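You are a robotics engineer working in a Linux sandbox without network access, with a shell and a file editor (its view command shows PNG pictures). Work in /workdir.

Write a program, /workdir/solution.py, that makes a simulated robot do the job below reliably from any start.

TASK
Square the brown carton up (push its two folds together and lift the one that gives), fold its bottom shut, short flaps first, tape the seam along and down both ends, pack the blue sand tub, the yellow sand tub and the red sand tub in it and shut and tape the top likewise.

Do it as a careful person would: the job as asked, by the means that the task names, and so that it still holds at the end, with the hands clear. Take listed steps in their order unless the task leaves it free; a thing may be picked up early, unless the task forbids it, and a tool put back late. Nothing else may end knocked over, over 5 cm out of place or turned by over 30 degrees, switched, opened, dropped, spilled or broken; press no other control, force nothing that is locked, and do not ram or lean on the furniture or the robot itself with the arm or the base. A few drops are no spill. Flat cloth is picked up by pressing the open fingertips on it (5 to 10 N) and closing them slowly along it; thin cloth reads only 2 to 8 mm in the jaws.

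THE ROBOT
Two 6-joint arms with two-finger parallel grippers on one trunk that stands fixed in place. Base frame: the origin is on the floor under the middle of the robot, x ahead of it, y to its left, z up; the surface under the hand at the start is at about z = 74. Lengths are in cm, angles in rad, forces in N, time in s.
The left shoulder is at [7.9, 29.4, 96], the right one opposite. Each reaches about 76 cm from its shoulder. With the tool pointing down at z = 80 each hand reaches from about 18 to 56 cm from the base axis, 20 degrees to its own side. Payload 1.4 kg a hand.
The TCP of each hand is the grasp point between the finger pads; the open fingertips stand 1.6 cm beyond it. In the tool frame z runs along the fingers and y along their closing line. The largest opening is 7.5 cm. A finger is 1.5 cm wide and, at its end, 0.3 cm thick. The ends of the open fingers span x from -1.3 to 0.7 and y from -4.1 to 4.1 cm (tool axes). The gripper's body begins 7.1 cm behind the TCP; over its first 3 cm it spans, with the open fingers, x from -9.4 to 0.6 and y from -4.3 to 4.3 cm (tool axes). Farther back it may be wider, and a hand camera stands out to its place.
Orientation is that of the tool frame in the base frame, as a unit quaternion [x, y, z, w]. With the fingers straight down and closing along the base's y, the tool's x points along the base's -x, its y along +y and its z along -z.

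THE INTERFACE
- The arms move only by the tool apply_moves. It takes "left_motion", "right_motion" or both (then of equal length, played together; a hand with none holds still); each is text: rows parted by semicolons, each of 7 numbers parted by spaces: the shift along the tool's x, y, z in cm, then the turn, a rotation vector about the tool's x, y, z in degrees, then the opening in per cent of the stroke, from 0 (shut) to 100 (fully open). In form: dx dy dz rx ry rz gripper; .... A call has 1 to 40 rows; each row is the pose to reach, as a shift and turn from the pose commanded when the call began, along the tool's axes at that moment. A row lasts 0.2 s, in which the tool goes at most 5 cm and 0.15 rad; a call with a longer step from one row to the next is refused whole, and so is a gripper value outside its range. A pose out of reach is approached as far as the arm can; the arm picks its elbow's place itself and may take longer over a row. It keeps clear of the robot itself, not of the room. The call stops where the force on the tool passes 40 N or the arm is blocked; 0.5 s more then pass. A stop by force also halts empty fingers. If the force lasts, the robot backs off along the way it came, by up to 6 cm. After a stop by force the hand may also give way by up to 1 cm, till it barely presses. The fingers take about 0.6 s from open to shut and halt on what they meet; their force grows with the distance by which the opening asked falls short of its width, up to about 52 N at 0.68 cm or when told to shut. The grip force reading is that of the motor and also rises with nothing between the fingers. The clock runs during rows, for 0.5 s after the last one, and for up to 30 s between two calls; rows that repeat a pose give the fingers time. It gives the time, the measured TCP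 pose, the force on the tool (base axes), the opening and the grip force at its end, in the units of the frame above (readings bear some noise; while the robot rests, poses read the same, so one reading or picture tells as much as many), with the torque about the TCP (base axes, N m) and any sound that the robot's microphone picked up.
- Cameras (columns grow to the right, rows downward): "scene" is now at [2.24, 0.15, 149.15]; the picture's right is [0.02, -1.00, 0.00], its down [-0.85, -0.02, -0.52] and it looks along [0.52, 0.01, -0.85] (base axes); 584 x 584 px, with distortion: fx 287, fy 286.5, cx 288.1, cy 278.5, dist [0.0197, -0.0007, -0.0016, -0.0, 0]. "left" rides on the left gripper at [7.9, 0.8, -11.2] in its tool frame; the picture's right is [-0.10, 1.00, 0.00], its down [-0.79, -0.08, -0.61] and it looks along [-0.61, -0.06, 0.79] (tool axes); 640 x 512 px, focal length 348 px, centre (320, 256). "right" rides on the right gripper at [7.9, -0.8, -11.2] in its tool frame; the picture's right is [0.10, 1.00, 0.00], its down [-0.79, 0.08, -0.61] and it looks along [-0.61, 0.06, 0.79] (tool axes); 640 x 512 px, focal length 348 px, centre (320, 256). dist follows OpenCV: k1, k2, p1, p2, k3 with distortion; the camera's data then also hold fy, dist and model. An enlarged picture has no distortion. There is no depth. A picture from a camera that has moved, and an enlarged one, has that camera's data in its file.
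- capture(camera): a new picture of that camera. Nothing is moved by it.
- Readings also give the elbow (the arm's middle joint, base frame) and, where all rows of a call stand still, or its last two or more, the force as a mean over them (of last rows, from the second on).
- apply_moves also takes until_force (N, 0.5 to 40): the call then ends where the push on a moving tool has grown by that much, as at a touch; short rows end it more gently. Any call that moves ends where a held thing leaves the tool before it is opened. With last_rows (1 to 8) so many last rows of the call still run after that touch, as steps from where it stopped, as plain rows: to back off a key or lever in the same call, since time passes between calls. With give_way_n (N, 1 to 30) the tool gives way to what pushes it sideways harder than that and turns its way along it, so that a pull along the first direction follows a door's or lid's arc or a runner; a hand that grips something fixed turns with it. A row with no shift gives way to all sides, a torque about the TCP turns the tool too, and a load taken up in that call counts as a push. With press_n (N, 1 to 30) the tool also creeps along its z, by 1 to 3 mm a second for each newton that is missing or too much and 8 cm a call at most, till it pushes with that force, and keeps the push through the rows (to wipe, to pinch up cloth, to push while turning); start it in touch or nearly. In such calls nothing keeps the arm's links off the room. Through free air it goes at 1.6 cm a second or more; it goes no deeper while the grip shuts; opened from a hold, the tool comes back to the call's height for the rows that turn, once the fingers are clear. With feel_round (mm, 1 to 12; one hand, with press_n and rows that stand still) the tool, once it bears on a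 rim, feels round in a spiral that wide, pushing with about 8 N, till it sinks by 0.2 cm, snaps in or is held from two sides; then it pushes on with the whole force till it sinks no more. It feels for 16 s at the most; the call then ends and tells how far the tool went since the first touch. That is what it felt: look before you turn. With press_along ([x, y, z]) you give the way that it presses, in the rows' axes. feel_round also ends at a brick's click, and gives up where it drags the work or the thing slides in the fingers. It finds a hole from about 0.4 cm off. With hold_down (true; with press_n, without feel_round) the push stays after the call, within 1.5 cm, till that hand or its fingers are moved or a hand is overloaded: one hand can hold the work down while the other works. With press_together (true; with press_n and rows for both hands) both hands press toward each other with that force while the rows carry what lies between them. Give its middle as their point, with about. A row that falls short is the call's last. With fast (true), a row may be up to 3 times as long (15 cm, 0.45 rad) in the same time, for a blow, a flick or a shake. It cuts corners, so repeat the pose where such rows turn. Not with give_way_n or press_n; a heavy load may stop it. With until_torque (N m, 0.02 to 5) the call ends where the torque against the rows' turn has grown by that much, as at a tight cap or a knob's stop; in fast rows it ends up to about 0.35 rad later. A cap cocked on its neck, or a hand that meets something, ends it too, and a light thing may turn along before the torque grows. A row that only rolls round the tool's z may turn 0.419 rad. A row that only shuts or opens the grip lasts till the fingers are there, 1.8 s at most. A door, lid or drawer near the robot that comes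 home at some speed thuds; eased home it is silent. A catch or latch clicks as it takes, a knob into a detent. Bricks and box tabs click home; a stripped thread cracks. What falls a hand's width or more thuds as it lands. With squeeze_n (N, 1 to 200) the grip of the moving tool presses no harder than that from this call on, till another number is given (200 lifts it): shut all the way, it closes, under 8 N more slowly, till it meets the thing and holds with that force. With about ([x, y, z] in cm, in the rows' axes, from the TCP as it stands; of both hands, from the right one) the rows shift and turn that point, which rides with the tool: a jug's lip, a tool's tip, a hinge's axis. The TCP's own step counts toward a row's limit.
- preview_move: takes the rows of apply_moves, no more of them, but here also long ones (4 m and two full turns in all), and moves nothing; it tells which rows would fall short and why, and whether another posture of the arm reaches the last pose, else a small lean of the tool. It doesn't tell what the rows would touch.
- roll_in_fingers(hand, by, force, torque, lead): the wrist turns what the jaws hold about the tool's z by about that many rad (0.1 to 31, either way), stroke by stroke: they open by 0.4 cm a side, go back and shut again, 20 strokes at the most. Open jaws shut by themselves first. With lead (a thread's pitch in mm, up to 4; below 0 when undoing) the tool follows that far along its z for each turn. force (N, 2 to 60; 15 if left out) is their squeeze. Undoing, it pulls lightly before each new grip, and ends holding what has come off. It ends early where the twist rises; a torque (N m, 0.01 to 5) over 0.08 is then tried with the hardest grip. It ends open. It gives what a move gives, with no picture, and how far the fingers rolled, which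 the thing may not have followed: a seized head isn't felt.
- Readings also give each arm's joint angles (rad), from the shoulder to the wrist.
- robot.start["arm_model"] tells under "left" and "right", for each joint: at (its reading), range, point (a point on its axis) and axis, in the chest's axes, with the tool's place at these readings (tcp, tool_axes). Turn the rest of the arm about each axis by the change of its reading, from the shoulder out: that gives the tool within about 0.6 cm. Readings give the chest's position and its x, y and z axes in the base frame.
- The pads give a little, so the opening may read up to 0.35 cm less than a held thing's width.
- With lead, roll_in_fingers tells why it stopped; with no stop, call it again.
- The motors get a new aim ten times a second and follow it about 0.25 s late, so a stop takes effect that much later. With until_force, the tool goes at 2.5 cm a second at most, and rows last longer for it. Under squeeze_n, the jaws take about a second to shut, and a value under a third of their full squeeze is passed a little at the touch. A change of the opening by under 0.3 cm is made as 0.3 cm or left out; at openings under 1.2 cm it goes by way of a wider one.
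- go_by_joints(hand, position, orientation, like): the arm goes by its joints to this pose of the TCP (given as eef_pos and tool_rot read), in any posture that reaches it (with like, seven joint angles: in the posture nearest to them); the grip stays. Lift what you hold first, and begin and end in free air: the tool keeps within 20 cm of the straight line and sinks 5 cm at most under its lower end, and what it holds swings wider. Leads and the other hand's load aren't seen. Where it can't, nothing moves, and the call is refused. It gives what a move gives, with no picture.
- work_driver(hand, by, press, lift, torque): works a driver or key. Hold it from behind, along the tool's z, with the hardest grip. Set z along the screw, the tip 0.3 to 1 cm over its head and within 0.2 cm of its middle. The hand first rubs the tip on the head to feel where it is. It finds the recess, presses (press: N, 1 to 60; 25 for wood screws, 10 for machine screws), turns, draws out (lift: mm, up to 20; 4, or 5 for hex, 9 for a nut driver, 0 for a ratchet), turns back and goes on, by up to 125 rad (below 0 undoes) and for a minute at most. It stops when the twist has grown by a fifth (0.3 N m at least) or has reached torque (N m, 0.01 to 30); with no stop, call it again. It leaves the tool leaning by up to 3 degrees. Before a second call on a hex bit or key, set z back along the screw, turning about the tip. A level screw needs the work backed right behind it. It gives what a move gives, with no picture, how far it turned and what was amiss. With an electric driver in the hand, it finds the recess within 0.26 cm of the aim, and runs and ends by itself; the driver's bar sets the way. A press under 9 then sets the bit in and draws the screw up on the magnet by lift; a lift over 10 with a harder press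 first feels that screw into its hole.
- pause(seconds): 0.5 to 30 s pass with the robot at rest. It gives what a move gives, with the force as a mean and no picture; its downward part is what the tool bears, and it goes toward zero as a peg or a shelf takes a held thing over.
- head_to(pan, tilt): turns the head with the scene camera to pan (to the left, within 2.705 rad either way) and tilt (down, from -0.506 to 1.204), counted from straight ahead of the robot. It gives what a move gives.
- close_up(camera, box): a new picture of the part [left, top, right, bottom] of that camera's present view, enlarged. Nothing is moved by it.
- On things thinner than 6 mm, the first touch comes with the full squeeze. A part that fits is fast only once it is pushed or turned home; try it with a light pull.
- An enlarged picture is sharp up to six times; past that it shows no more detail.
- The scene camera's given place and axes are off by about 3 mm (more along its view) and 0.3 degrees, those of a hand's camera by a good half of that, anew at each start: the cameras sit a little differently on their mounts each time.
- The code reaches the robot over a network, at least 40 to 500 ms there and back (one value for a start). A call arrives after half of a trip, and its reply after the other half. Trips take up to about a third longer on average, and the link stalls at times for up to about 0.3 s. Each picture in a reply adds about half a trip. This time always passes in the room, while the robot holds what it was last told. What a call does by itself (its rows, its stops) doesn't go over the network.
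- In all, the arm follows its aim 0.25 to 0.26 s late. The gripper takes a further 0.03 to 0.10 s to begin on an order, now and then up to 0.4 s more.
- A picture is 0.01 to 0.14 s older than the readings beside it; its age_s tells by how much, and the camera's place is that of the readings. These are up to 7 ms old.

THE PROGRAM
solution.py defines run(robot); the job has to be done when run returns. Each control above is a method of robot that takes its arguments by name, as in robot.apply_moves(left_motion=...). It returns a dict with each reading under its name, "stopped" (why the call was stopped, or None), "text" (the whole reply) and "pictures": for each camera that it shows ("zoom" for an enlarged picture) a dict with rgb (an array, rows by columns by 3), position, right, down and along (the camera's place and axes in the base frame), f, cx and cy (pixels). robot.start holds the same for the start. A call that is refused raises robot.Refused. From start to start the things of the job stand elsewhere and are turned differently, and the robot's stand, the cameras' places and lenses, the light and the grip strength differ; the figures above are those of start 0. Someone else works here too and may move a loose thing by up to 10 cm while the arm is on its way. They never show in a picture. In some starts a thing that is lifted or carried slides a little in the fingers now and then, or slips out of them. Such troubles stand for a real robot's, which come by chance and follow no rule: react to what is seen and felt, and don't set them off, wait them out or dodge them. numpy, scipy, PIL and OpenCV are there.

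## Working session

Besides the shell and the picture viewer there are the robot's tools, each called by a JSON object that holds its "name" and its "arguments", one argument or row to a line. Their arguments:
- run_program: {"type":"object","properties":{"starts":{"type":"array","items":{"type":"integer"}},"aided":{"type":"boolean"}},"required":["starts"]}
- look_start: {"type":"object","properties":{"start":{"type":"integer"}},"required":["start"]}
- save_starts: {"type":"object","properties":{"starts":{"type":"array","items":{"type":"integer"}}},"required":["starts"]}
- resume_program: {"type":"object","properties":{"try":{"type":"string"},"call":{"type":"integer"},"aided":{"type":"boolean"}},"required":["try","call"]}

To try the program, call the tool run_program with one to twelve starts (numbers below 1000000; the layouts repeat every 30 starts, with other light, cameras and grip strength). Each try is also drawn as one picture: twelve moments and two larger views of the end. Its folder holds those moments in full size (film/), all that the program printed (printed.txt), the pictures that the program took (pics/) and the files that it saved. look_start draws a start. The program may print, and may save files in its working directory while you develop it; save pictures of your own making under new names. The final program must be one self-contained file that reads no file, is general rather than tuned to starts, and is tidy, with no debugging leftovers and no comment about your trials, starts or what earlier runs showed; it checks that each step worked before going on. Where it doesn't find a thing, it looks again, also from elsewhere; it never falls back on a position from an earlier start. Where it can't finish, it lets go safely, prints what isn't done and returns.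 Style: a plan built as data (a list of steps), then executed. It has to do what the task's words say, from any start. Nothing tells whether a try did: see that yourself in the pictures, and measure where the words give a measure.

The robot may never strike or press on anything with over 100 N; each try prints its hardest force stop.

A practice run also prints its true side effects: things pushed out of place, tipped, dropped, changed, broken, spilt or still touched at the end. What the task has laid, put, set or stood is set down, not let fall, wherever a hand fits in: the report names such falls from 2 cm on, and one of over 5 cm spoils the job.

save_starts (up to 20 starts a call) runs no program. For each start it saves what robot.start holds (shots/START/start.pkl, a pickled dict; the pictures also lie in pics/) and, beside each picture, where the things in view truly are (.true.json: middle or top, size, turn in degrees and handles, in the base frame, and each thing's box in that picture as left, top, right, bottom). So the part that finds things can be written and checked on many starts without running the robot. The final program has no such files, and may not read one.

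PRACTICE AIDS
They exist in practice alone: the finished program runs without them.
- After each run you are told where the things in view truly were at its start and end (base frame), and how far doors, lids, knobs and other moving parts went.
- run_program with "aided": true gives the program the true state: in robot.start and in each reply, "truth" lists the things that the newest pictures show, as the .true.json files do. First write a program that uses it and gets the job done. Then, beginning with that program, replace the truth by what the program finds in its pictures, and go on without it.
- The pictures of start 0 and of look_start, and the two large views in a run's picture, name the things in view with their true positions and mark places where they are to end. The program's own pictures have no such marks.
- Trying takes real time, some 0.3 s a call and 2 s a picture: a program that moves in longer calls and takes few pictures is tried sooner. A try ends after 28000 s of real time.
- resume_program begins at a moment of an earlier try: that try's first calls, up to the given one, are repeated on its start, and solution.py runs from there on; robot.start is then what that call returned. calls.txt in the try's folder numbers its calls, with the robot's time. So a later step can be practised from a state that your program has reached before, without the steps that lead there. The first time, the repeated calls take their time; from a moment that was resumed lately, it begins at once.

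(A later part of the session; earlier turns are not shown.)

{"name": "run_program", "arguments": {
  "starts": [193,194,196,197,199,171,172,175,176,178]
}}

```text
start 193: the program ran to its end; ended at 1482 s after 614 calls; force stops 0; side effects: none; picture: runs/118_start193/film.png
truly, at the start (base frame, cm): brown carton middle [46.2, -16.7, 74.2], turned -86.0 degrees; blue sand tub middle [48.0, 13.7, 76.5], turned -95.0 degrees; brown carton inside top [41.8, -17.0, 81.8], turned -86.0 degrees; yellow sand tub middle [53.0, 5.2, 76.5], turned -58.0 degrees; red sand tub middle [57.2, 14.1, 76.5], turned -88.0 degrees; brown carton front bottom flap middle [37.3, -17.3, 74.2], turned to 0.0 degrees (shut 90.0, open 0.0); brown carton left bottom flap middle [37.5, -13.7, 74.8], turned to 0.0 degrees (shut 90.0, open 0.0); brown carton back bottom flap middle [38.3, -32.2, 75.1], turned to 0.0 degrees (shut 90.0, open 0.0); brown carton left wall middle [46.0, -13.2, 74.8], turned to 2.0 degrees (shut 90.0, open 0.0); brown carton back wall middle [47.2, -31.6, 75.1], turned to 178.0 degrees (shut 90.0, open 0.0); brown carton left top flap middle [54.5, -12.6, 74.8], turned to 0.0 degrees (shut 90.0, open 0.0); brown carton front top flap middle [55.1, -16.1, 74.2], turned to 0.0 degrees (shut 90.0, open 0.0); folded yellow t-shirt middle [51.8, 35.8, 77.1], turned -89.0 degrees; brown carton back top flap middle [56.0, -31.1, 75.1], turned to 0.0 degrees (shut 90.0, open 0.0); folded yellow t-shirt middle [52.9, 35.1, 75.0], turned -91.0 degrees; order tray middle [53.0, 10.0, 74.6], turned -76.0 degrees
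truly, at the end (base frame, cm): red sand tub middle [51.5, -27.4, 76.8], turned -103.0 degrees; folded yellow t-shirt middle [51.8, 35.8, 77.1], turned -89.0 degrees; brown carton back wall middle [42.0, -26.7, 79.2], turned to 91.3 degrees (shut 90.0, open 0.0); brown carton back top flap middle [44.9, -24.3, 84.3], turned to 90.2 degrees (shut 90.0, open 0.0); folded yellow t-shirt middle [52.9, 35.1, 75.0], turned -91.0 degrees; brown carton right top flap middle [52.4, -27.5, 83.9], turned to 89.9 degrees (shut 90.0, open 0.0); brown carton back bottom flap middle [44.9, -24.3, 74.2], turned to 90.0 degrees (shut 90.0, open 0.0); brown carton left top flap middle [43.2, -16.0, 83.9], turned to 89.9 degrees (shut 90.0, open 0.0); red tape gun middle [55.3, -56.4, 76.9], turned 11.0 degrees; brown carton right wall middle [54.9, -30.4, 79.2], turned to 88.7 degrees (shut 90.0, open 0.0)
truly, parts that move: brown carton front bottom flap turns from 90 (shut) to 0 (open) degrees: 0 at the start, -35.3 to 90.3 on the way, 89.9 at the end; brown carton left bottom flap turns from 90 (shut) to 0 (open) degrees: 0 at the start, 0 to 145.9 on the way, 89.7 at the end; brown carton back bottom flap turns from 90 (shut) to 0 (open) degrees: 0 at the start, -19.6 to 90.3 on the way, 90 at the end; brown carton left wall turns from 90 (shut) to 0 (open) degrees: 2 at the start, 2 to 135 on the way, 88.7 at the end; brown carton back wall turns from 90 (shut) to 0 (open) degrees: 178 at the start, 45 to 178 on the way, 91.3 at the end; brown carton left top flap turns from 90 (shut) to 0 (open) degrees: 0 at the start, 0 to 125.3 on the way, 89.9 at the end; brown carton front top flap turns from 90 (shut) to 0 (open) degrees: 0 at the start, -22 to 90.3 on the way, 90.2 at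 the end; brown carton back top flap turns from 90 (shut) to 0 (open) degrees: 0 at the start, -34.2 to 90.3 on the way, 90.2 at the end
The carton is packed and taped.

start 194: the program ran to its end; ended at 1259 s after 639 calls; force stops 0; side effects: none; picture: runs/118_start194/film.png
truly, at the start (base frame, cm): blue sand tub middle [49.5, 3.7, 76.5], turned -109.0 degrees; brown carton inside top [47.0, -26.0, 81.8], turned -90.0 degrees; yellow sand tub middle [52.3, -5.7, 76.5], turned -71.0 degrees; red sand tub middle [58.5, 2.0, 76.5], turned -102.0 degrees; brown carton left bottom flap middle [43.0, -22.5, 74.8], turned to 0.0 degrees (shut 90.0, open 0.0); brown carton front bottom flap middle [42.6, -26.0, 74.2], turned to 0.0 degrees (shut 90.0, open 0.0); brown carton back bottom flap middle [42.6, -41.0, 75.1], turned to 0.0 degrees (shut 90.0, open 0.0); brown carton left wall middle [51.5, -22.5, 74.8], turned to 2.0 degrees (shut 90.0, open 0.0); folded yellow t-shirt middle [51.8, 25.8, 77.1], turned -89.0 degrees; folded yellow t-shirt middle [52.9, 25.1, 75.0], turned -91.0 degrees; brown carton back wall middle [51.5, -41.0, 75.1], turned to 178.0 degrees (shut 90.0, open 0.0); brown carton left top flap middle [60.0, -22.5, 74.8], turned to 0.0 degrees (shut 90.0, open 0.0); brown carton front top flap middle [60.4, -26.0, 74.2], turned to 0.0 degrees (shut 90.0, open 0.0); order tray middle [53.5, -1.0, 74.6], turned -90.0 degrees; brown carton back top flap middle [60.4, -41.0, 75.1], turned to 0.0 degrees (shut 90.0, open 0.0); white dish middle [72.5, 28.0, 75.1], turned -90.0 degrees
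truly, at the end (base frame, cm): blue sand tub middle [47.0, -25.9, 76.4], turned 61.0 degrees; yellow sand tub middle [42.0, -21.7, 76.8], turned 50.0 degrees; red sand tub middle [50.8, -32.5, 76.8], turned -171.0 degrees; brown carton back wall middle [41.2, -31.5, 79.2], turned to 91.1 degrees (shut 90.0, open 0.0); brown carton back top flap middle [44.1, -29.1, 84.3], turned to 90.2 degrees (shut 90.0, open 0.0); brown carton right top flap middle [51.7, -32.2, 83.9], turned to 89.9 degrees (shut 90.0, open 0.0); brown carton left top flap middle [42.4, -20.8, 83.9], turned to 89.9 degrees (shut 90.0, open 0.0); folded yellow t-shirt middle [51.8, 25.8, 77.1], turned -89.0 degrees; brown carton back bottom flap middle [44.1, -29.1, 74.2], turned to 90.0 degrees (shut 90.0, open 0.0); folded yellow t-shirt middle [52.9, 25.1, 75.0], turned -91.0 degrees; brown carton front top flap middle [50.0, -23.9, 84.3], turned to 90.2 degrees (shut 90.0, open 0.0); brown carton right wall middle [54.1, -35.2, 79.2], turned to 88.9 degrees (shut 90.0, open 0.0); brown carton left wall middle [40.0, -17.8, 79.2], turned to 88.9 degrees (shut 90.0, open 0.0)
truly, parts that move: brown carton left bottom flap turns from 90 (shut) to 0 (open) degrees: 0 at the start, 0 to 144.7 on the way, 89.7 at the end; brown carton front bottom flap turns from 90 (shut) to 0 (open) degrees: 0 at the start, -35 to 90.3 on the way, 90 at the end; brown carton back bottom flap turns from 90 (shut) to 0 (open) degrees: 0 at the start, -19.9 to 90.3 on the way, 90 at the end; brown carton left wall turns from 90 (shut) to 0 (open) degrees: 2 at the start, 2 to 135 on the way, 88.9 at the end; brown carton back wall turns from 90 (shut) to 0 (open) degrees: 178 at the start, 45 to 178 on the way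, 91.1 at the end; brown carton left top flap turns from 90 (shut) to 0 (open) degrees: 0 at the start, 0 to 126.3 on the way, 89.9 at the end; brown carton front top flap turns from 90 (shut) to 0 (open) degrees: 0 at the start, -23 to 90.3 on the way, 90.2 at the end; brown carton back top flap turns from 90 (shut) to 0 (open) degrees: 0 at the start, -34.1 to 90.3 on the way, 90.2 at the end
Trouble with "lay the gun ready for the bottom": a move was stopped: stopped in row 4 (right hand): the held thing left the tool; the commanded pose is now the measured one.
Trouble with "pack the blue tub": a move was stopped: stopped in row 4 (right hand): the held thing left the tool; the commanded pose is now the measured one.
The carton is packed and taped.

start 196: the program ran to its end; ended at 1211 s after 614 calls; force stops 0; side effects: none; picture: runs/118_start196/film.png
truly, at the start (base frame, cm): blue sand tub middle [50.5, 14.3, 76.5], turned -126.0 degrees; brown carton inside top [44.2, -18.5, 81.8], turned -105.0 degrees; yellow sand tub middle [50.4, 4.5, 76.5], turned -89.0 degrees; red sand tub middle [58.6, 10.0, 76.5], turned -119.0 degrees; brown carton left bottom flap middle [41.2, -14.1, 74.8], turned to 0.0 degrees (shut 90.0, open 0.0); brown carton front bottom flap middle [39.9, -17.4, 74.2], turned to 0.0 degrees (shut 90.0, open 0.0); brown carton back bottom flap middle [36.2, -31.9, 75.1], turned to 0.0 degrees (shut 90.0, open 0.0); brown carton left wall middle [49.4, -16.2, 74.8], turned to 2.0 degrees (shut 90.0, open 0.0); folded yellow t-shirt middle [51.8, 35.8, 77.1], turned -89.0 degrees; brown carton back wall middle [44.8, -34.1, 75.1], turned to 178.0 degrees (shut 90.0, open 0.0); folded yellow t-shirt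 middle [52.9, 35.1, 75.0], turned -91.0 degrees; brown carton left top flap middle [57.6, -18.3, 74.8], turned to 0.0 degrees (shut 90.0, open 0.0); order tray middle [52.9, 8.6, 74.6], turned -107.0 degrees; brown carton back top flap middle [53.4, -36.3, 75.1], turned to 0.0 degrees (shut 90.0, open 0.0)
truly, at the end (base frame, cm): brown carton middle [53.6, -16.4, 79.2], turned -49.0 degrees; red sand tub middle [51.7, -27.1, 76.8], turned -158.0 degrees; brown carton back wall middle [42.1, -26.6, 79.2], turned to 91.1 degrees (shut 90.0, open 0.0); folded yellow t-shirt middle [51.8, 35.8, 77.1], turned -89.0 degrees; brown carton back top flap middle [45.0, -24.2, 84.3], turned to 90.2 degrees (shut 90.0, open 0.0); folded yellow t-shirt middle [52.9, 35.1, 75.0], turned -91.0 degrees; brown carton right top flap middle [52.6, -27.2, 83.9], turned to 89.9 degrees (shut 90.0, open 0.0); brown carton back bottom flap middle [45.0, -24.2, 74.2], turned to 90.0 degrees (shut 90.0, open 0.0); brown carton left top flap middle [43.1, -15.9, 83.9], turned to 89.9 degrees (shut 90.0, open 0.0); brown carton right wall middle [55.1, -30.0, 79.2], turned to 88.9 degrees (shut 90.0, open 0.0)
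truly, parts that move: brown carton left bottom flap turns from 90 (shut) to 0 (open) degrees: 0 at the start, 0 to 146.5 on the way, 89.7 at the end; brown carton front bottom flap turns from 90 (shut) to 0 (open) degrees: 0 at the start, -35.1 to 90.3 on the way, 90 at the end; brown carton back bottom flap turns from 90 (shut) to 0 (open) degrees: 0 at the start, -20.8 to 90.3 on the way, 90 at the end; brown carton left wall turns from 90 (shut) to 0 (open) degrees: 2 at the start, 2 to 135 on the way, 88.9 at the end; brown carton back wall turns from 90 (shut) to 0 (open) degrees: 178 at the start, 45 to 178 on the way, 91.1 at the end; brown carton left top flap turns from 90 (shut) to 0 (open) degrees: 0 at the start, 0 to 123.8 on the way, 89.9 at the end; brown carton back top flap turns from 90 (shut) to 0 (open) degrees: 0 at the start, -34 to 90.3 on the way, 90.2 at the end; brown carton front top flap turns from 90 (shut) to 0 (open) degrees: 0 at the start, -21.9 to 90.3 on the way, 90.2 at the end
The carton is packed and taped.

start 197: the program ran to its end; ended at 1484 s after 738 calls; force stops 0; side effects: order tray was pushed out of place; picture: runs/118_start197/film.png
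truly, at the start (base frame, cm): blue sand tub middle [49.8, 7.0, 76.5], turned -88.0 degrees; brown carton inside top [49.9, -22.3, 81.8], turned -105.0 degrees; yellow sand tub middle [55.7, -0.9, 76.5], turned -51.0 degrees; red sand tub middle [58.8, 8.5, 76.5], turned -81.0 degrees; brown carton front bottom flap middle [45.7, -21.2, 74.2], turned to 0.0 degrees (shut 90.0, open 0.0); brown carton back bottom flap middle [41.7, -35.6, 75.1], turned to 0.0 degrees (shut 90.0, open 0.0); brown carton left bottom flap middle [47.0, -17.9, 74.8], turned to 0.0 degrees (shut 90.0, open 0.0); brown carton back wall middle [50.3, -38.0, 75.1], turned to 178.0 degrees (shut 90.0, open 0.0); brown carton left wall middle [55.2, -20.1, 74.8], turned to 2.0 degrees (shut 90.0, open 0.0); folded yellow t-shirt middle [56.8, 30.8, 77.1], turned -89.0 degrees; folded yellow t-shirt middle [57.9, 30.1, 75.0], turned -91.0 degrees; brown carton left top flap middle [63.3, -22.3, 74.8], turned to 0.0 degrees (shut 90.0, open 0.0); brown carton front top flap middle [62.8, -25.8, 74.2], turned to 0.0 degrees (shut 90.0, open 0.0); brown carton back top flap middle [58.9, -40.3, 75.1], turned to 0.0 degrees (shut 90.0, open 0.0)
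truly, at the end (base frame, cm): brown carton middle [56.3, -19.1, 79.2], turned -49.0 degrees; red sand tub middle [54.9, -29.6, 76.8], turned 161.0 degrees; brown carton back wall middle [44.9, -29.4, 79.2], turned to 91.1 degrees (shut 90.0, open 0.0); brown carton back top flap middle [47.8, -26.8, 84.3], turned to 90.2 degrees (shut 90.0, open 0.0); folded yellow t-shirt middle [56.7, 34.9, 77.1], turned -83.0 degrees; brown carton left top flap middle [45.8, -18.6, 83.9], turned to 89.9 degrees (shut 90.0, open 0.0); folded yellow t-shirt middle [58.1, 34.7, 75.0], turned -86.0 degrees; brown carton right top flap middle [55.4, -29.8, 83.9], turned to 89.9 degrees (shut 90.0, open 0.0); brown carton back bottom flap middle [47.8, -26.8, 74.2], turned to 90.0 degrees (shut 90.0, open 0.0); brown carton left wall middle [43.3, -15.8, 79.2], turned to 88.9 degrees (shut 90.0, open 0.0)
truly, parts that move: brown carton front bottom flap turns from 90 (shut) to 0 (open) degrees: 0 at the start, -34.8 to 90.1 on the way, 89.9 at the end; brown carton back bottom flap turns from 90 (shut) to 0 (open) degrees: 0 at the start, -19 to 90.3 on the way, 90 at the end; brown carton left bottom flap turns from 90 (shut) to 0 (open) degrees: 0 at the start, -0.5 to 139.3 on the way, 89.7 at the end; brown carton back wall turns from 90 (shut) to 0 (open) degrees: 178 at the start, 45 to 178 on the way, 91.1 at the end; brown carton left wall turns from 90 (shut) to 0 (open) degrees: 2 at the start, 2 to 135 on the way, 88.9 at the end; brown carton left top flap turns from 90 (shut) to 0 (open) degrees: 0 at the start, 0 to 122.7 on the way, 89.9 at the end; brown carton front top flap turns from 90 (shut) to 0 (open) degrees: 0 at the start, -22.2 to 90.3 on the way, 90.2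 at the end; brown carton back top flap turns from 90 (shut) to 0 (open) degrees: 0 at the start, -33.7 to 90.3 on the way, 90.2 at the end
Trouble with "square the carton": the left finger has missed the rim of the lower layer.
Trouble with "square the carton": the flat carton slid from under the left finger.
The carton is packed and taped.

start 199: the program ran to its end; ended at 1337 s after 617 calls; force stops 0; side effects: none; picture: runs/118_start199/film.png
truly, at the start (base frame, cm): brown carton middle [51.3, -14.9, 74.2], turned -86.0 degrees; blue sand tub middle [54.3, 18.6, 76.5], turned -120.0 degrees; brown carton inside top [46.9, -15.2, 81.8], turned -86.0 degrees; yellow sand tub middle [55.2, 8.8, 76.5], turned -82.0 degrees; red sand tub middle [62.8, 15.2, 76.5], turned -113.0 degrees; brown carton front bottom flap middle [42.4, -15.5, 74.2], turned to 0.0 degrees (shut 90.0, open 0.0); brown carton left bottom flap middle [42.6, -12.0, 74.8], turned to 0.0 degrees (shut 90.0, open 0.0); brown carton back bottom flap middle [43.5, -30.5, 75.1], turned to 0.0 degrees (shut 90.0, open 0.0); brown carton left wall middle [51.1, -11.4, 74.8], turned to 2.0 degrees (shut 90.0, open 0.0); brown carton back wall middle [52.3, -29.8, 75.1], turned to 178.0 degrees (shut 90.0, open 0.0); brown carton left top flap middle [59.5, -10.8, 74.8], turned to 0.0 degrees (shut 90.0, open 0.0); brown carton front top flap middle [60.2, -14.3, 74.2], turned to 0.0 degrees (shut 90.0, open 0.0); brown carton back top flap middle [61.2, -29.2, 75.1], turned to 0.0 degrees (shut 90.0, open 0.0); folded yellow t-shirt middle [56.8, 40.8, 77.1], turned -89.0 degrees; folded yellow t-shirt middle [57.9, 40.1, 75.0], turned -91.0 degrees; order tray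 middle [57.3, 13.2, 74.6], turned -101.0 degrees
truly, at the end (base frame, cm): brown carton middle [56.6, -14.2, 79.2], turned -51.0 degrees; red sand tub middle [54.4, -24.9, 76.8], turned -153.0 degrees; brown carton back wall middle [44.8, -24.0, 79.2], turned to 91.1 degrees (shut 90.0, open 0.0); folded yellow t-shirt middle [56.8, 40.8, 77.1], turned -89.0 degrees; brown carton back top flap middle [47.8, -21.7, 84.3], turned to 90.1 degrees (shut 90.0, open 0.0); folded yellow t-shirt middle [57.9, 40.1, 75.0], turned -91.0 degrees
truly, parts that move: brown carton front bottom flap turns from 90 (shut) to 0 (open) degrees: 0 at the start, -35 to 90.3 on the way, 89.9 at the end; brown carton left bottom flap turns from 90 (shut) to 0 (open) degrees: 0 at the start, 0 to 146.2 on the way, 89.7 at the end; brown carton back bottom flap turns from 90 (shut) to 0 (open) degrees: 0 at the start, -20.9 to 90.3 on the way, 90 at the end; brown carton left wall turns from 90 (shut) to 0 (open) degrees: 2 at the start, 2 to 135 on the way, 88.9 at the end; brown carton back wall turns from 90 (shut) to 0 (open) degrees: 178 at the start, 45 to 178 on the way, 91.1 at the end; brown carton left top flap turns from 90 (shut) to 0 (open) degrees: 0 at the start, 0 to 126.4 on the way, 90 at the end; brown carton front top flap turns from 90 (shut) to 0 (open) degrees: 0 at the start, -22.3 to 90.3 on the way, 90.3 at the end; brown carton back top flap turns from 90 (shut) to 0 (open) degrees: 0 at the start, -34 to 90.3 on the way, 90.1 at the end
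The carton is packed and taped.

start 171: the program ran to its end; ended at 1283 s after 617 calls; force stops 0; side effects: none; picture: runs/118_start171/film.png
truly, at the start (base frame, cm): brown carton middle [47.1, -15.4, 74.2], turned -92.0 degrees; blue sand tub middle [47.1, 15.3, 76.5], turned -116.0 degrees; brown carton inside top [42.6, -15.2, 81.8], turned -92.0 degrees; yellow sand tub middle [48.7, 5.6, 76.5], turned -78.0 degrees; red sand tub middle [55.8, 12.6, 76.5], turned -109.0 degrees; brown carton left bottom flap middle [38.7, -11.6, 74.8], turned to 0.0 degrees (shut 90.0, open 0.0); brown carton front bottom flap middle [38.2, -15.1, 74.2], turned to 0.0 degrees (shut 90.0, open 0.0); brown carton back bottom flap middle [37.8, -30.1, 75.1], turned to 0.0 degrees (shut 90.0, open 0.0); brown carton left wall middle [47.2, -11.9, 74.8], turned to 2.0 degrees (shut 90.0, open 0.0); folded yellow t-shirt middle [51.8, 35.8, 77.1], turned -89.0 degrees; brown carton back wall middle [46.6, -30.4, 75.1], turned to 178.0 degrees (shut 90.0, open 0.0); folded yellow t-shirt middle [52.9, 35.1, 75.0], turned -91.0 degrees; brown carton left top flap middle [55.7, -12.1, 74.8], turned to 0.0 degrees (shut 90.0, open 0.0); brown carton front top flap middle [56.0, -15.7, 74.2], turned to 0.0 degrees (shut 90.0, open 0.0); brown carton back top flap middle [55.5, -30.6, 75.1], turned to 0.0 degrees (shut 90.0, open 0.0); order tray middle [50.5, 10.2, 74.6], turned -97.0 degrees
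truly, at the end (base frame, cm): red sand tub middle [50.1, -27.0, 76.8], turned -148.0 degrees; brown carton back wall middle [40.6, -26.8, 79.2], turned to 91.1 degrees (shut 90.0, open 0.0); brown carton back top flap middle [43.5, -24.3, 84.3], turned to 90.2 degrees (shut 90.0, open 0.0); folded yellow t-shirt middle [51.8, 35.8, 77.1], turned -89.0 degrees; folded yellow t-shirt middle [52.9, 35.1, 75.0], turned -91.0 degrees; brown carton right top flap middle [51.1, -27.4, 83.9], turned to 89.9 degrees (shut 90.0, open 0.0); brown carton back bottom flap middle [43.5, -24.3, 74.2], turned to 90.0 degrees (shut 90.0, open 0.0); brown carton left top flap middle [41.7, -16.1, 83.9], turned to 89.9 degrees (shut 90.0, open 0.0); brown carton right wall middle [53.6, -30.3, 79.2], turned to 88.9 degrees (shut 90.0, open 0.0); brown carton front top flap middle [49.3, -19.1, 84.3], turned to 90.3 degrees (shut 90.0, open 0.0)
truly, parts that move: brown carton left bottom flap turns from 90 (shut) to 0 (open) degrees: 0 at the start, 0 to 146.8 on the way, 89.7 at the end; brown carton front bottom flap turns from 90 (shut) to 0 (open) degrees: 0 at the start, -35 to 90.3 on the way, 89.9 at the end; brown carton back bottom flap turns from 90 (shut) to 0 (open) degrees: 0 at the start, -19.8 to 90.3 on the way, 90 at the end; brown carton left wall turns from 90 (shut) to 0 (open) degrees: 2 at the start, 2 to 135 on the way, 88.9 at the end; brown carton back wall turns from 90 (shut) to 0 (open) degrees: 178 at the start, 45 to 178 on the way, 91.1 at the end; brown carton left top flap turns from 90 (shut) to 0 (open) degrees: 0 at the start, 0 to 125.9 on the way, 89.9 at the end; brown carton front top flap turns from 90 (shut) to 0 (open) degrees: 0 at the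 start, -22.7 to 90.3 on the way, 90.3 at the end; brown carton back top flap turns from 90 (shut) to 0 (open) degrees: 0 at the start, -33.9 to 90.3 on the way, 90.2 at the end
The carton is packed and taped.

start 172: the program ran to its end; ended at 1459 s after 641 calls; force stops 0; side effects: none; picture: runs/118_start172/film.png
truly, at the start (base frame, cm): blue sand tub middle [46.9, 18.2, 76.5], turned -111.0 degrees; brown carton inside top [43.5, -12.4, 81.8], turned -76.0 degrees; yellow sand tub middle [49.4, 8.7, 76.5], turned -73.0 degrees; red sand tub middle [55.8, 16.2, 76.5], turned -104.0 degrees; brown carton left bottom flap middle [38.8, -9.9, 74.8], turned to 0.0 degrees (shut 90.0, open 0.0); brown carton front bottom flap middle [39.2, -13.5, 74.2], turned to 0.0 degrees (shut 90.0, open 0.0); brown carton left wall middle [47.0, -8.0, 74.8], turned to 2.0 degrees (shut 90.0, open 0.0); folded yellow t-shirt middle [51.8, 40.8, 77.1], turned -89.0 degrees; brown carton back bottom flap middle [42.7, -28.0, 75.1], turned to 0.0 degrees (shut 90.0, open 0.0); brown carton left top flap middle [55.3, -6.0, 74.8], turned to 0.0 degrees (shut 90.0, open 0.0); folded yellow t-shirt middle [52.9, 40.1, 75.0], turned -91.0 degrees; brown carton front top flap middle [56.5, -9.3, 74.2], turned to 0.0 degrees (shut 90.0, open 0.0); brown carton back wall middle [51.4, -25.9, 75.1], turned to 178.0 degrees (shut 90.0, open 0.0); order tray middle [50.7, 13.3, 74.6], turned -92.0 degrees; brown carton back top flap middle [60.0, -23.8, 75.1], turned to 0.0 degrees (shut 90.0, open 0.0)
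truly, at the end (base frame, cm): red sand tub middle [51.6, -28.1, 76.8], turned -179.0 degrees; folded yellow t-shirt middle [51.8, 40.8, 77.1], turned -89.0 degrees; brown carton back wall middle [42.1, -27.9, 79.2], turned to 91.2 degrees (shut 90.0, open 0.0); brown carton back top flap middle [44.9, -25.4, 84.3], turned to 90.2 degrees (shut 90.0, open 0.0); folded yellow t-shirt middle [52.9, 40.1, 75.0], turned -91.0 degrees; brown carton right top flap middle [52.6, -28.2, 83.9], turned to 89.9 degrees (shut 90.0, open 0.0); red tape gun middle [54.1, -50.5, 76.9], turned -14.0 degrees; brown carton left top flap middle [42.9, -17.1, 83.9], turned to 89.9 degrees (shut 90.0, open 0.0); tea towel middle [52.8, -68.7, 75.8], its own corners [[41.2, -69.7, 74.1], [50.6, -73.7, 74.1], [65.8, -71.5, 74.1], [51.4, -70.8, 79.6]], 20% lying open; brown carton right wall middle [55.2, -31.1, 79.2], turned to 88.8 degrees (shut 90.0, open 0.0)
truly, parts that move: brown carton left bottom flap turns from 90 (shut) to 0 (open) degrees: 0 at the start, 0 to 145.1 on the way, 89.7 at the end; brown carton front bottom flap turns from 90 (shut) to 0 (open) degrees: 0 at the start, -35 to 90.2 on the way, 90 at the end; brown carton left wall turns from 90 (shut) to 0 (open) degrees: 2 at the start, 2 to 135 on the way, 88.8 at the end; brown carton back bottom flap turns from 90 (shut) to 0 (open) degrees: 0 at the start, -19.9 to 90.3 on the way, 90 at the end; brown carton left top flap turns from 90 (shut) to 0 (open) degrees: 0 at the start, 0 to 127.1 on the way, 89.9 at the end; brown carton front top flap turns from 90 (shut) to 0 (open) degrees: 0 at the start, -21.3 to 90.3 on the way, 90.2 at the end; brown carton back wall turns from 90 (shut) to 0 (open) degrees: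 178 at the start, 45 to 178 on the way, 91.2 at the end; brown carton back top flap turns from 90 (shut) to 0 (open) degrees: 0 at the start, -34.1 to 90.3 on the way, 90.2 at the end
Trouble with "tape the top": a move was stopped: stopped in row 1 (right hand): the held thing left the tool; the commanded pose is now the measured one.
The carton is packed and taped.

start 175: the program ran to its end; ended at 1410 s after 614 calls; force stops 0; side effects: none; picture: runs/118_start175/film.png
truly, at the start (base frame, cm): brown carton middle [46.5, -6.0, 74.2], turned -90.0 degrees; blue sand tub middle [44.5, 23.7, 76.5], turned -109.0 degrees; brown carton inside top [42.0, -6.0, 81.8], turned -90.0 degrees; yellow sand tub middle [47.3, 14.3, 76.5], turned -71.0 degrees; red sand tub middle [53.5, 22.0, 76.5], turned -102.0 degrees; brown carton left bottom flap middle [38.0, -2.5, 74.8], turned to 0.0 degrees (shut 90.0, open 0.0); brown carton front bottom flap middle [37.6, -6.0, 74.2], turned to 0.0 degrees (shut 90.0, open 0.0); order tray middle [48.5, 19.0, 74.6], turned -90.0 degrees; brown carton back bottom flap middle [37.6, -21.0, 75.1], turned to 0.0 degrees (shut 90.0, open 0.0); brown carton left wall middle [46.5, -2.5, 74.8], turned to 2.0 degrees (shut 90.0, open 0.0); brown carton back wall middle [46.5, -21.0, 75.1], turned to 178.0 degrees (shut 90.0, open 0.0); folded yellow t-shirt middle [46.8, 45.8, 77.1], turned -89.0 degrees; folded yellow t-shirt middle [47.9, 45.1, 75.0], turned -91.0 degrees; brown carton left top flap middle [55.0, -2.5, 74.8], turned to 0.0 degrees (shut 90.0, open 0.0); brown carton front top flap middle [55.4, -6.0, 74.2], turned to 0.0 degrees (shut 90.0, open 0.0); brown carton back top flap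 middle [55.4, -21.0, 75.1], turned to 0.0 degrees (shut 90.0, open 0.0)
truly, at the end (base frame, cm): red sand tub middle [51.1, -22.5, 76.8], turned -140.0 degrees; folded yellow t-shirt middle [46.8, 45.8, 77.1], turned -89.0 degrees; folded yellow t-shirt middle [47.9, 45.1, 75.0], turned -91.0 degrees; tea towel middle [47.6, -63.9, 75.9], its own corners [[36.3, -64.6, 74.1], [45.6, -68.7, 74.1], [60.6, -66.1, 74.1], [46.2, -66.5, 79.7]], 20% lying open; brown carton back wall middle [41.7, -21.8, 79.2], turned to 91.1 degrees (shut 90.0, open 0.0); red tape gun middle [51.4, -44.3, 76.9], turned 5.0 degrees; brown carton back top flap middle [44.6, -19.4, 84.3], turned to 90.2 degrees (shut 90.0, open 0.0); order tray middle [48.5, 19.0, 74.6], turned -90.0 degrees; brown carton right top flap middle [52.1, -22.6, 83.9], turned to 89.9 degrees (shut 90.0, open 0.0)
truly, parts that move: brown carton left bottom flap turns from 90 (shut) to 0 (open) degrees: 0 at the start, 0 to 145.6 on the way, 89.7 at the end; brown carton front bottom flap turns from 90 (shut) to 0 (open) degrees: 0 at the start, -35.1 to 90.3 on the way, 90 at the end; brown carton back bottom flap turns from 90 (shut) to 0 (open) degrees: 0 at the start, -21.5 to 90.3 on the way, 90 at the end; brown carton left wall turns from 90 (shut) to 0 (open) degrees: 2 at the start, 2 to 135 on the way, 88.9 at the end; brown carton back wall turns from 90 (shut) to 0 (open) degrees: 178 at the start, 45 to 178 on the way, 91.1 at the end; brown carton left top flap turns from 90 (shut) to 0 (open) degrees: 0 at the start, 0 to 125.3 on the way, 89.9 at the end; brown carton front top flap turns from 90 (shut) to 0 (open) degrees: 0 at the start, -22.4 to 90.3 on the way, 90.2 at the end; brown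 carton back top flap turns from 90 (shut) to 0 (open) degrees: 0 at the start, -34.3 to 90.3 on the way, 90.2 at the end
The carton is packed and taped.

start 176: the program ran to its end; ended at 1238 s after 617 calls; force stops 0; side effects: none; picture: runs/118_start176/film.png
truly, at the start (base frame, cm): brown carton middle [48.4, -17.9, 74.2], turned -90.0 degrees; blue sand tub middle [50.8, 14.2, 76.5], turned -122.0 degrees; brown carton inside top [44.0, -17.9, 81.8], turned -90.0 degrees; yellow sand tub middle [51.3, 4.4, 76.5], turned -84.0 degrees; red sand tub middle [59.1, 10.5, 76.5], turned -115.0 degrees; brown carton left bottom flap middle [39.9, -14.4, 74.8], turned to 0.0 degrees (shut 90.0, open 0.0); brown carton front bottom flap middle [39.6, -17.9, 74.2], turned to 0.0 degrees (shut 90.0, open 0.0); brown carton left wall middle [48.4, -14.4, 74.8], turned to 2.0 degrees (shut 90.0, open 0.0); brown carton back bottom flap middle [39.6, -32.9, 75.1], turned to 0.0 degrees (shut 90.0, open 0.0); brown carton back wall middle [48.5, -32.9, 75.1], turned to 178.0 degrees (shut 90.0, open 0.0); brown carton left top flap middle [56.9, -14.4, 74.8], turned to 0.0 degrees (shut 90.0, open 0.0); brown carton front top flap middle [57.3, -17.9, 74.2], turned to 0.0 degrees (shut 90.0, open 0.0); brown carton back top flap middle [57.3, -32.9, 75.1], turned to 0.0 degrees (shut 90.0, open 0.0); folded yellow t-shirt middle [51.8, 35.8, 77.1], turned -89.0 degrees; folded yellow t-shirt middle [52.9, 35.1, 75.0], turned -91.0 degrees; order tray middle [53.6, 8.7, 74.6], turned -103.0 degrees
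truly, at the end (base frame, cm): red sand tub middle [50.7, -27.4, 76.8], turned -155.0 degrees; brown carton back wall middle [41.2, -26.9, 79.2], turned to 91.1 degrees (shut 90.0, open 0.0); folded yellow t-shirt middle [51.8, 35.8, 77.1], turned -89.0 degrees; brown carton back top flap middle [44.2, -24.4, 84.3], turned to 90.2 degrees (shut 90.0, open 0.0); folded yellow t-shirt middle [52.9, 35.1, 75.0], turned -91.0 degrees; brown carton right top flap middle [51.7, -27.5, 83.9], turned to 89.9 degrees (shut 90.0, open 0.0); brown carton back bottom flap middle [44.2, -24.4, 74.2], turned to 90.0 degrees (shut 90.0, open 0.0); brown carton left top flap middle [42.3, -16.1, 83.9], turned to 89.9 degrees (shut 90.0, open 0.0); brown carton right wall middle [54.2, -30.3, 79.2], turned to 88.9 degrees (shut 90.0, open 0.0)
truly, parts that move: brown carton left bottom flap turns from 90 (shut) to 0 (open) degrees: 0 at the start, 0 to 146 on the way, 89.7 at the end; brown carton front bottom flap turns from 90 (shut) to 0 (open) degrees: 0 at the start, -34.8 to 90.3 on the way, 89.9 at the end; brown carton left wall turns from 90 (shut) to 0 (open) degrees: 2 at the start, 2 to 135 on the way, 88.9 at the end; brown carton back bottom flap turns from 90 (shut) to 0 (open) degrees: 0 at the start, -19.1 to 90.3 on the way, 90 at the end; brown carton back wall turns from 90 (shut) to 0 (open) degrees: 178 at the start, 45 to 178 on the way, 91.1 at the end; brown carton left top flap turns from 90 (shut) to 0 (open) degrees: 0 at the start, 0 to 126.9 on the way, 89.9 at the end; brown carton front top flap turns from 90 (shut) to 0 (open) degrees: 0 at the start, -23.2 to 90.3 on the way, 90.3 at the end; brown carton back top flap turns from 90 (shut) to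 0 (open) degrees: 0 at the start, -34.1 to 90.3 on the way, 90.2 at the end
The carton is packed and taped.

start 178: the program ran to its end; ended at 1234 s after 602 calls; force stops 0; side effects: none; picture: runs/118_start178/film.png
truly, at the start (base frame, cm): blue sand tub middle [49.5, 13.7, 76.5], turned -109.0 degrees; brown carton inside top [47.0, -16.0, 81.8], turned -90.0 degrees; yellow sand tub middle [52.3, 4.3, 76.5], turned -71.0 degrees; red sand tub middle [58.5, 12.0, 76.5], turned -102.0 degrees; brown carton left bottom flap middle [43.0, -12.5, 74.8], turned to 0.0 degrees (shut 90.0, open 0.0); brown carton front bottom flap middle [42.6, -16.0, 74.2], turned to 0.0 degrees (shut 90.0, open 0.0); folded yellow t-shirt middle [51.8, 35.8, 77.1], turned -89.0 degrees; folded yellow t-shirt middle [52.9, 35.1, 75.0], turned -91.0 degrees; brown carton back bottom flap middle [42.6, -31.0, 75.1], turned to 0.0 degrees (shut 90.0, open 0.0); brown carton left wall middle [51.5, -12.5, 74.8], turned to 2.0 degrees (shut 90.0, open 0.0); brown carton back wall middle [51.5, -31.0, 75.1], turned to 178.0 degrees (shut 90.0, open 0.0); brown carton left top flap middle [60.0, -12.5, 74.8], turned to 0.0 degrees (shut 90.0, open 0.0); brown carton front top flap middle [60.4, -16.0, 74.2], turned to 0.0 degrees (shut 90.0, open 0.0); brown carton back top flap middle [60.4, -31.0, 75.1], turned to 0.0 degrees (shut 90.0, open 0.0); order tray middle [53.5, 9.0, 74.6], turned -90.0 degrees; white dish middle [72.5, 38.0, 75.1], turned -90.0 degrees
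truly, at the end (base frame, cm): red sand tub middle [51.1, -27.0, 76.8], turned -172.0 degrees; folded yellow t-shirt middle [51.8, 35.8, 77.1], turned -89.0 degrees; brown carton back wall middle [41.6, -26.8, 79.2], turned to 91.1 degrees (shut 90.0, open 0.0); brown carton back top flap middle [44.5, -24.3, 84.3], turned to 90.2 degrees (shut 90.0, open 0.0); folded yellow t-shirt middle [52.9, 35.1, 75.0], turned -91.0 degrees; brown carton right top flap middle [52.1, -27.3, 83.9], turned to 89.9 degrees (shut 90.0, open 0.0); brown carton back bottom flap middle [44.5, -24.3, 74.2], turned to 90.0 degrees (shut 90.0, open 0.0); brown carton left top flap middle [42.6, -16.0, 83.9], turned to 89.9 degrees (shut 90.0, open 0.0); brown carton right wall middle [54.6, -30.2, 79.2], turned to 88.9 degrees (shut 90.0, open 0.0); red tape gun middle [55.7, -53.5, 76.9], turned 6.0 degrees
truly, parts that move: brown carton left bottom flap turns from 90 (shut) to 0 (open) degrees: 0 at the start, 0 to 146.1 on the way, 89.7 at the end; brown carton front bottom flap turns from 90 (shut) to 0 (open) degrees: 0 at the start, -35.3 to 90.3 on the way, 89.9 at the end; brown carton back bottom flap turns from 90 (shut) to 0 (open) degrees: 0 at the start, -19.2 to 90.3 on the way, 90 at the end; brown carton left wall turns from 90 (shut) to 0 (open) degrees: 2 at the start, 2 to 135 on the way, 88.9 at the end; brown carton back wall turns from 90 (shut) to 0 (open) degrees: 178 at the start, 45 to 178 on the way, 91.1 at the end; brown carton left top flap turns from 90 (shut) to 0 (open) degrees: 0 at the start, 0 to 125.7 on the way, 89.9 at the end; brown carton front top flap turns from 90 (shut) to 0 (open) degrees: 0 at the start, -21.9 to 90.3 on the way, 90.3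 at the end; brown carton back top flap turns from 90 (shut) to 0 (open) degrees: 0 at the start, -34 to 90.3 on the way, 90.2 at the end
The carton is packed and taped.
```

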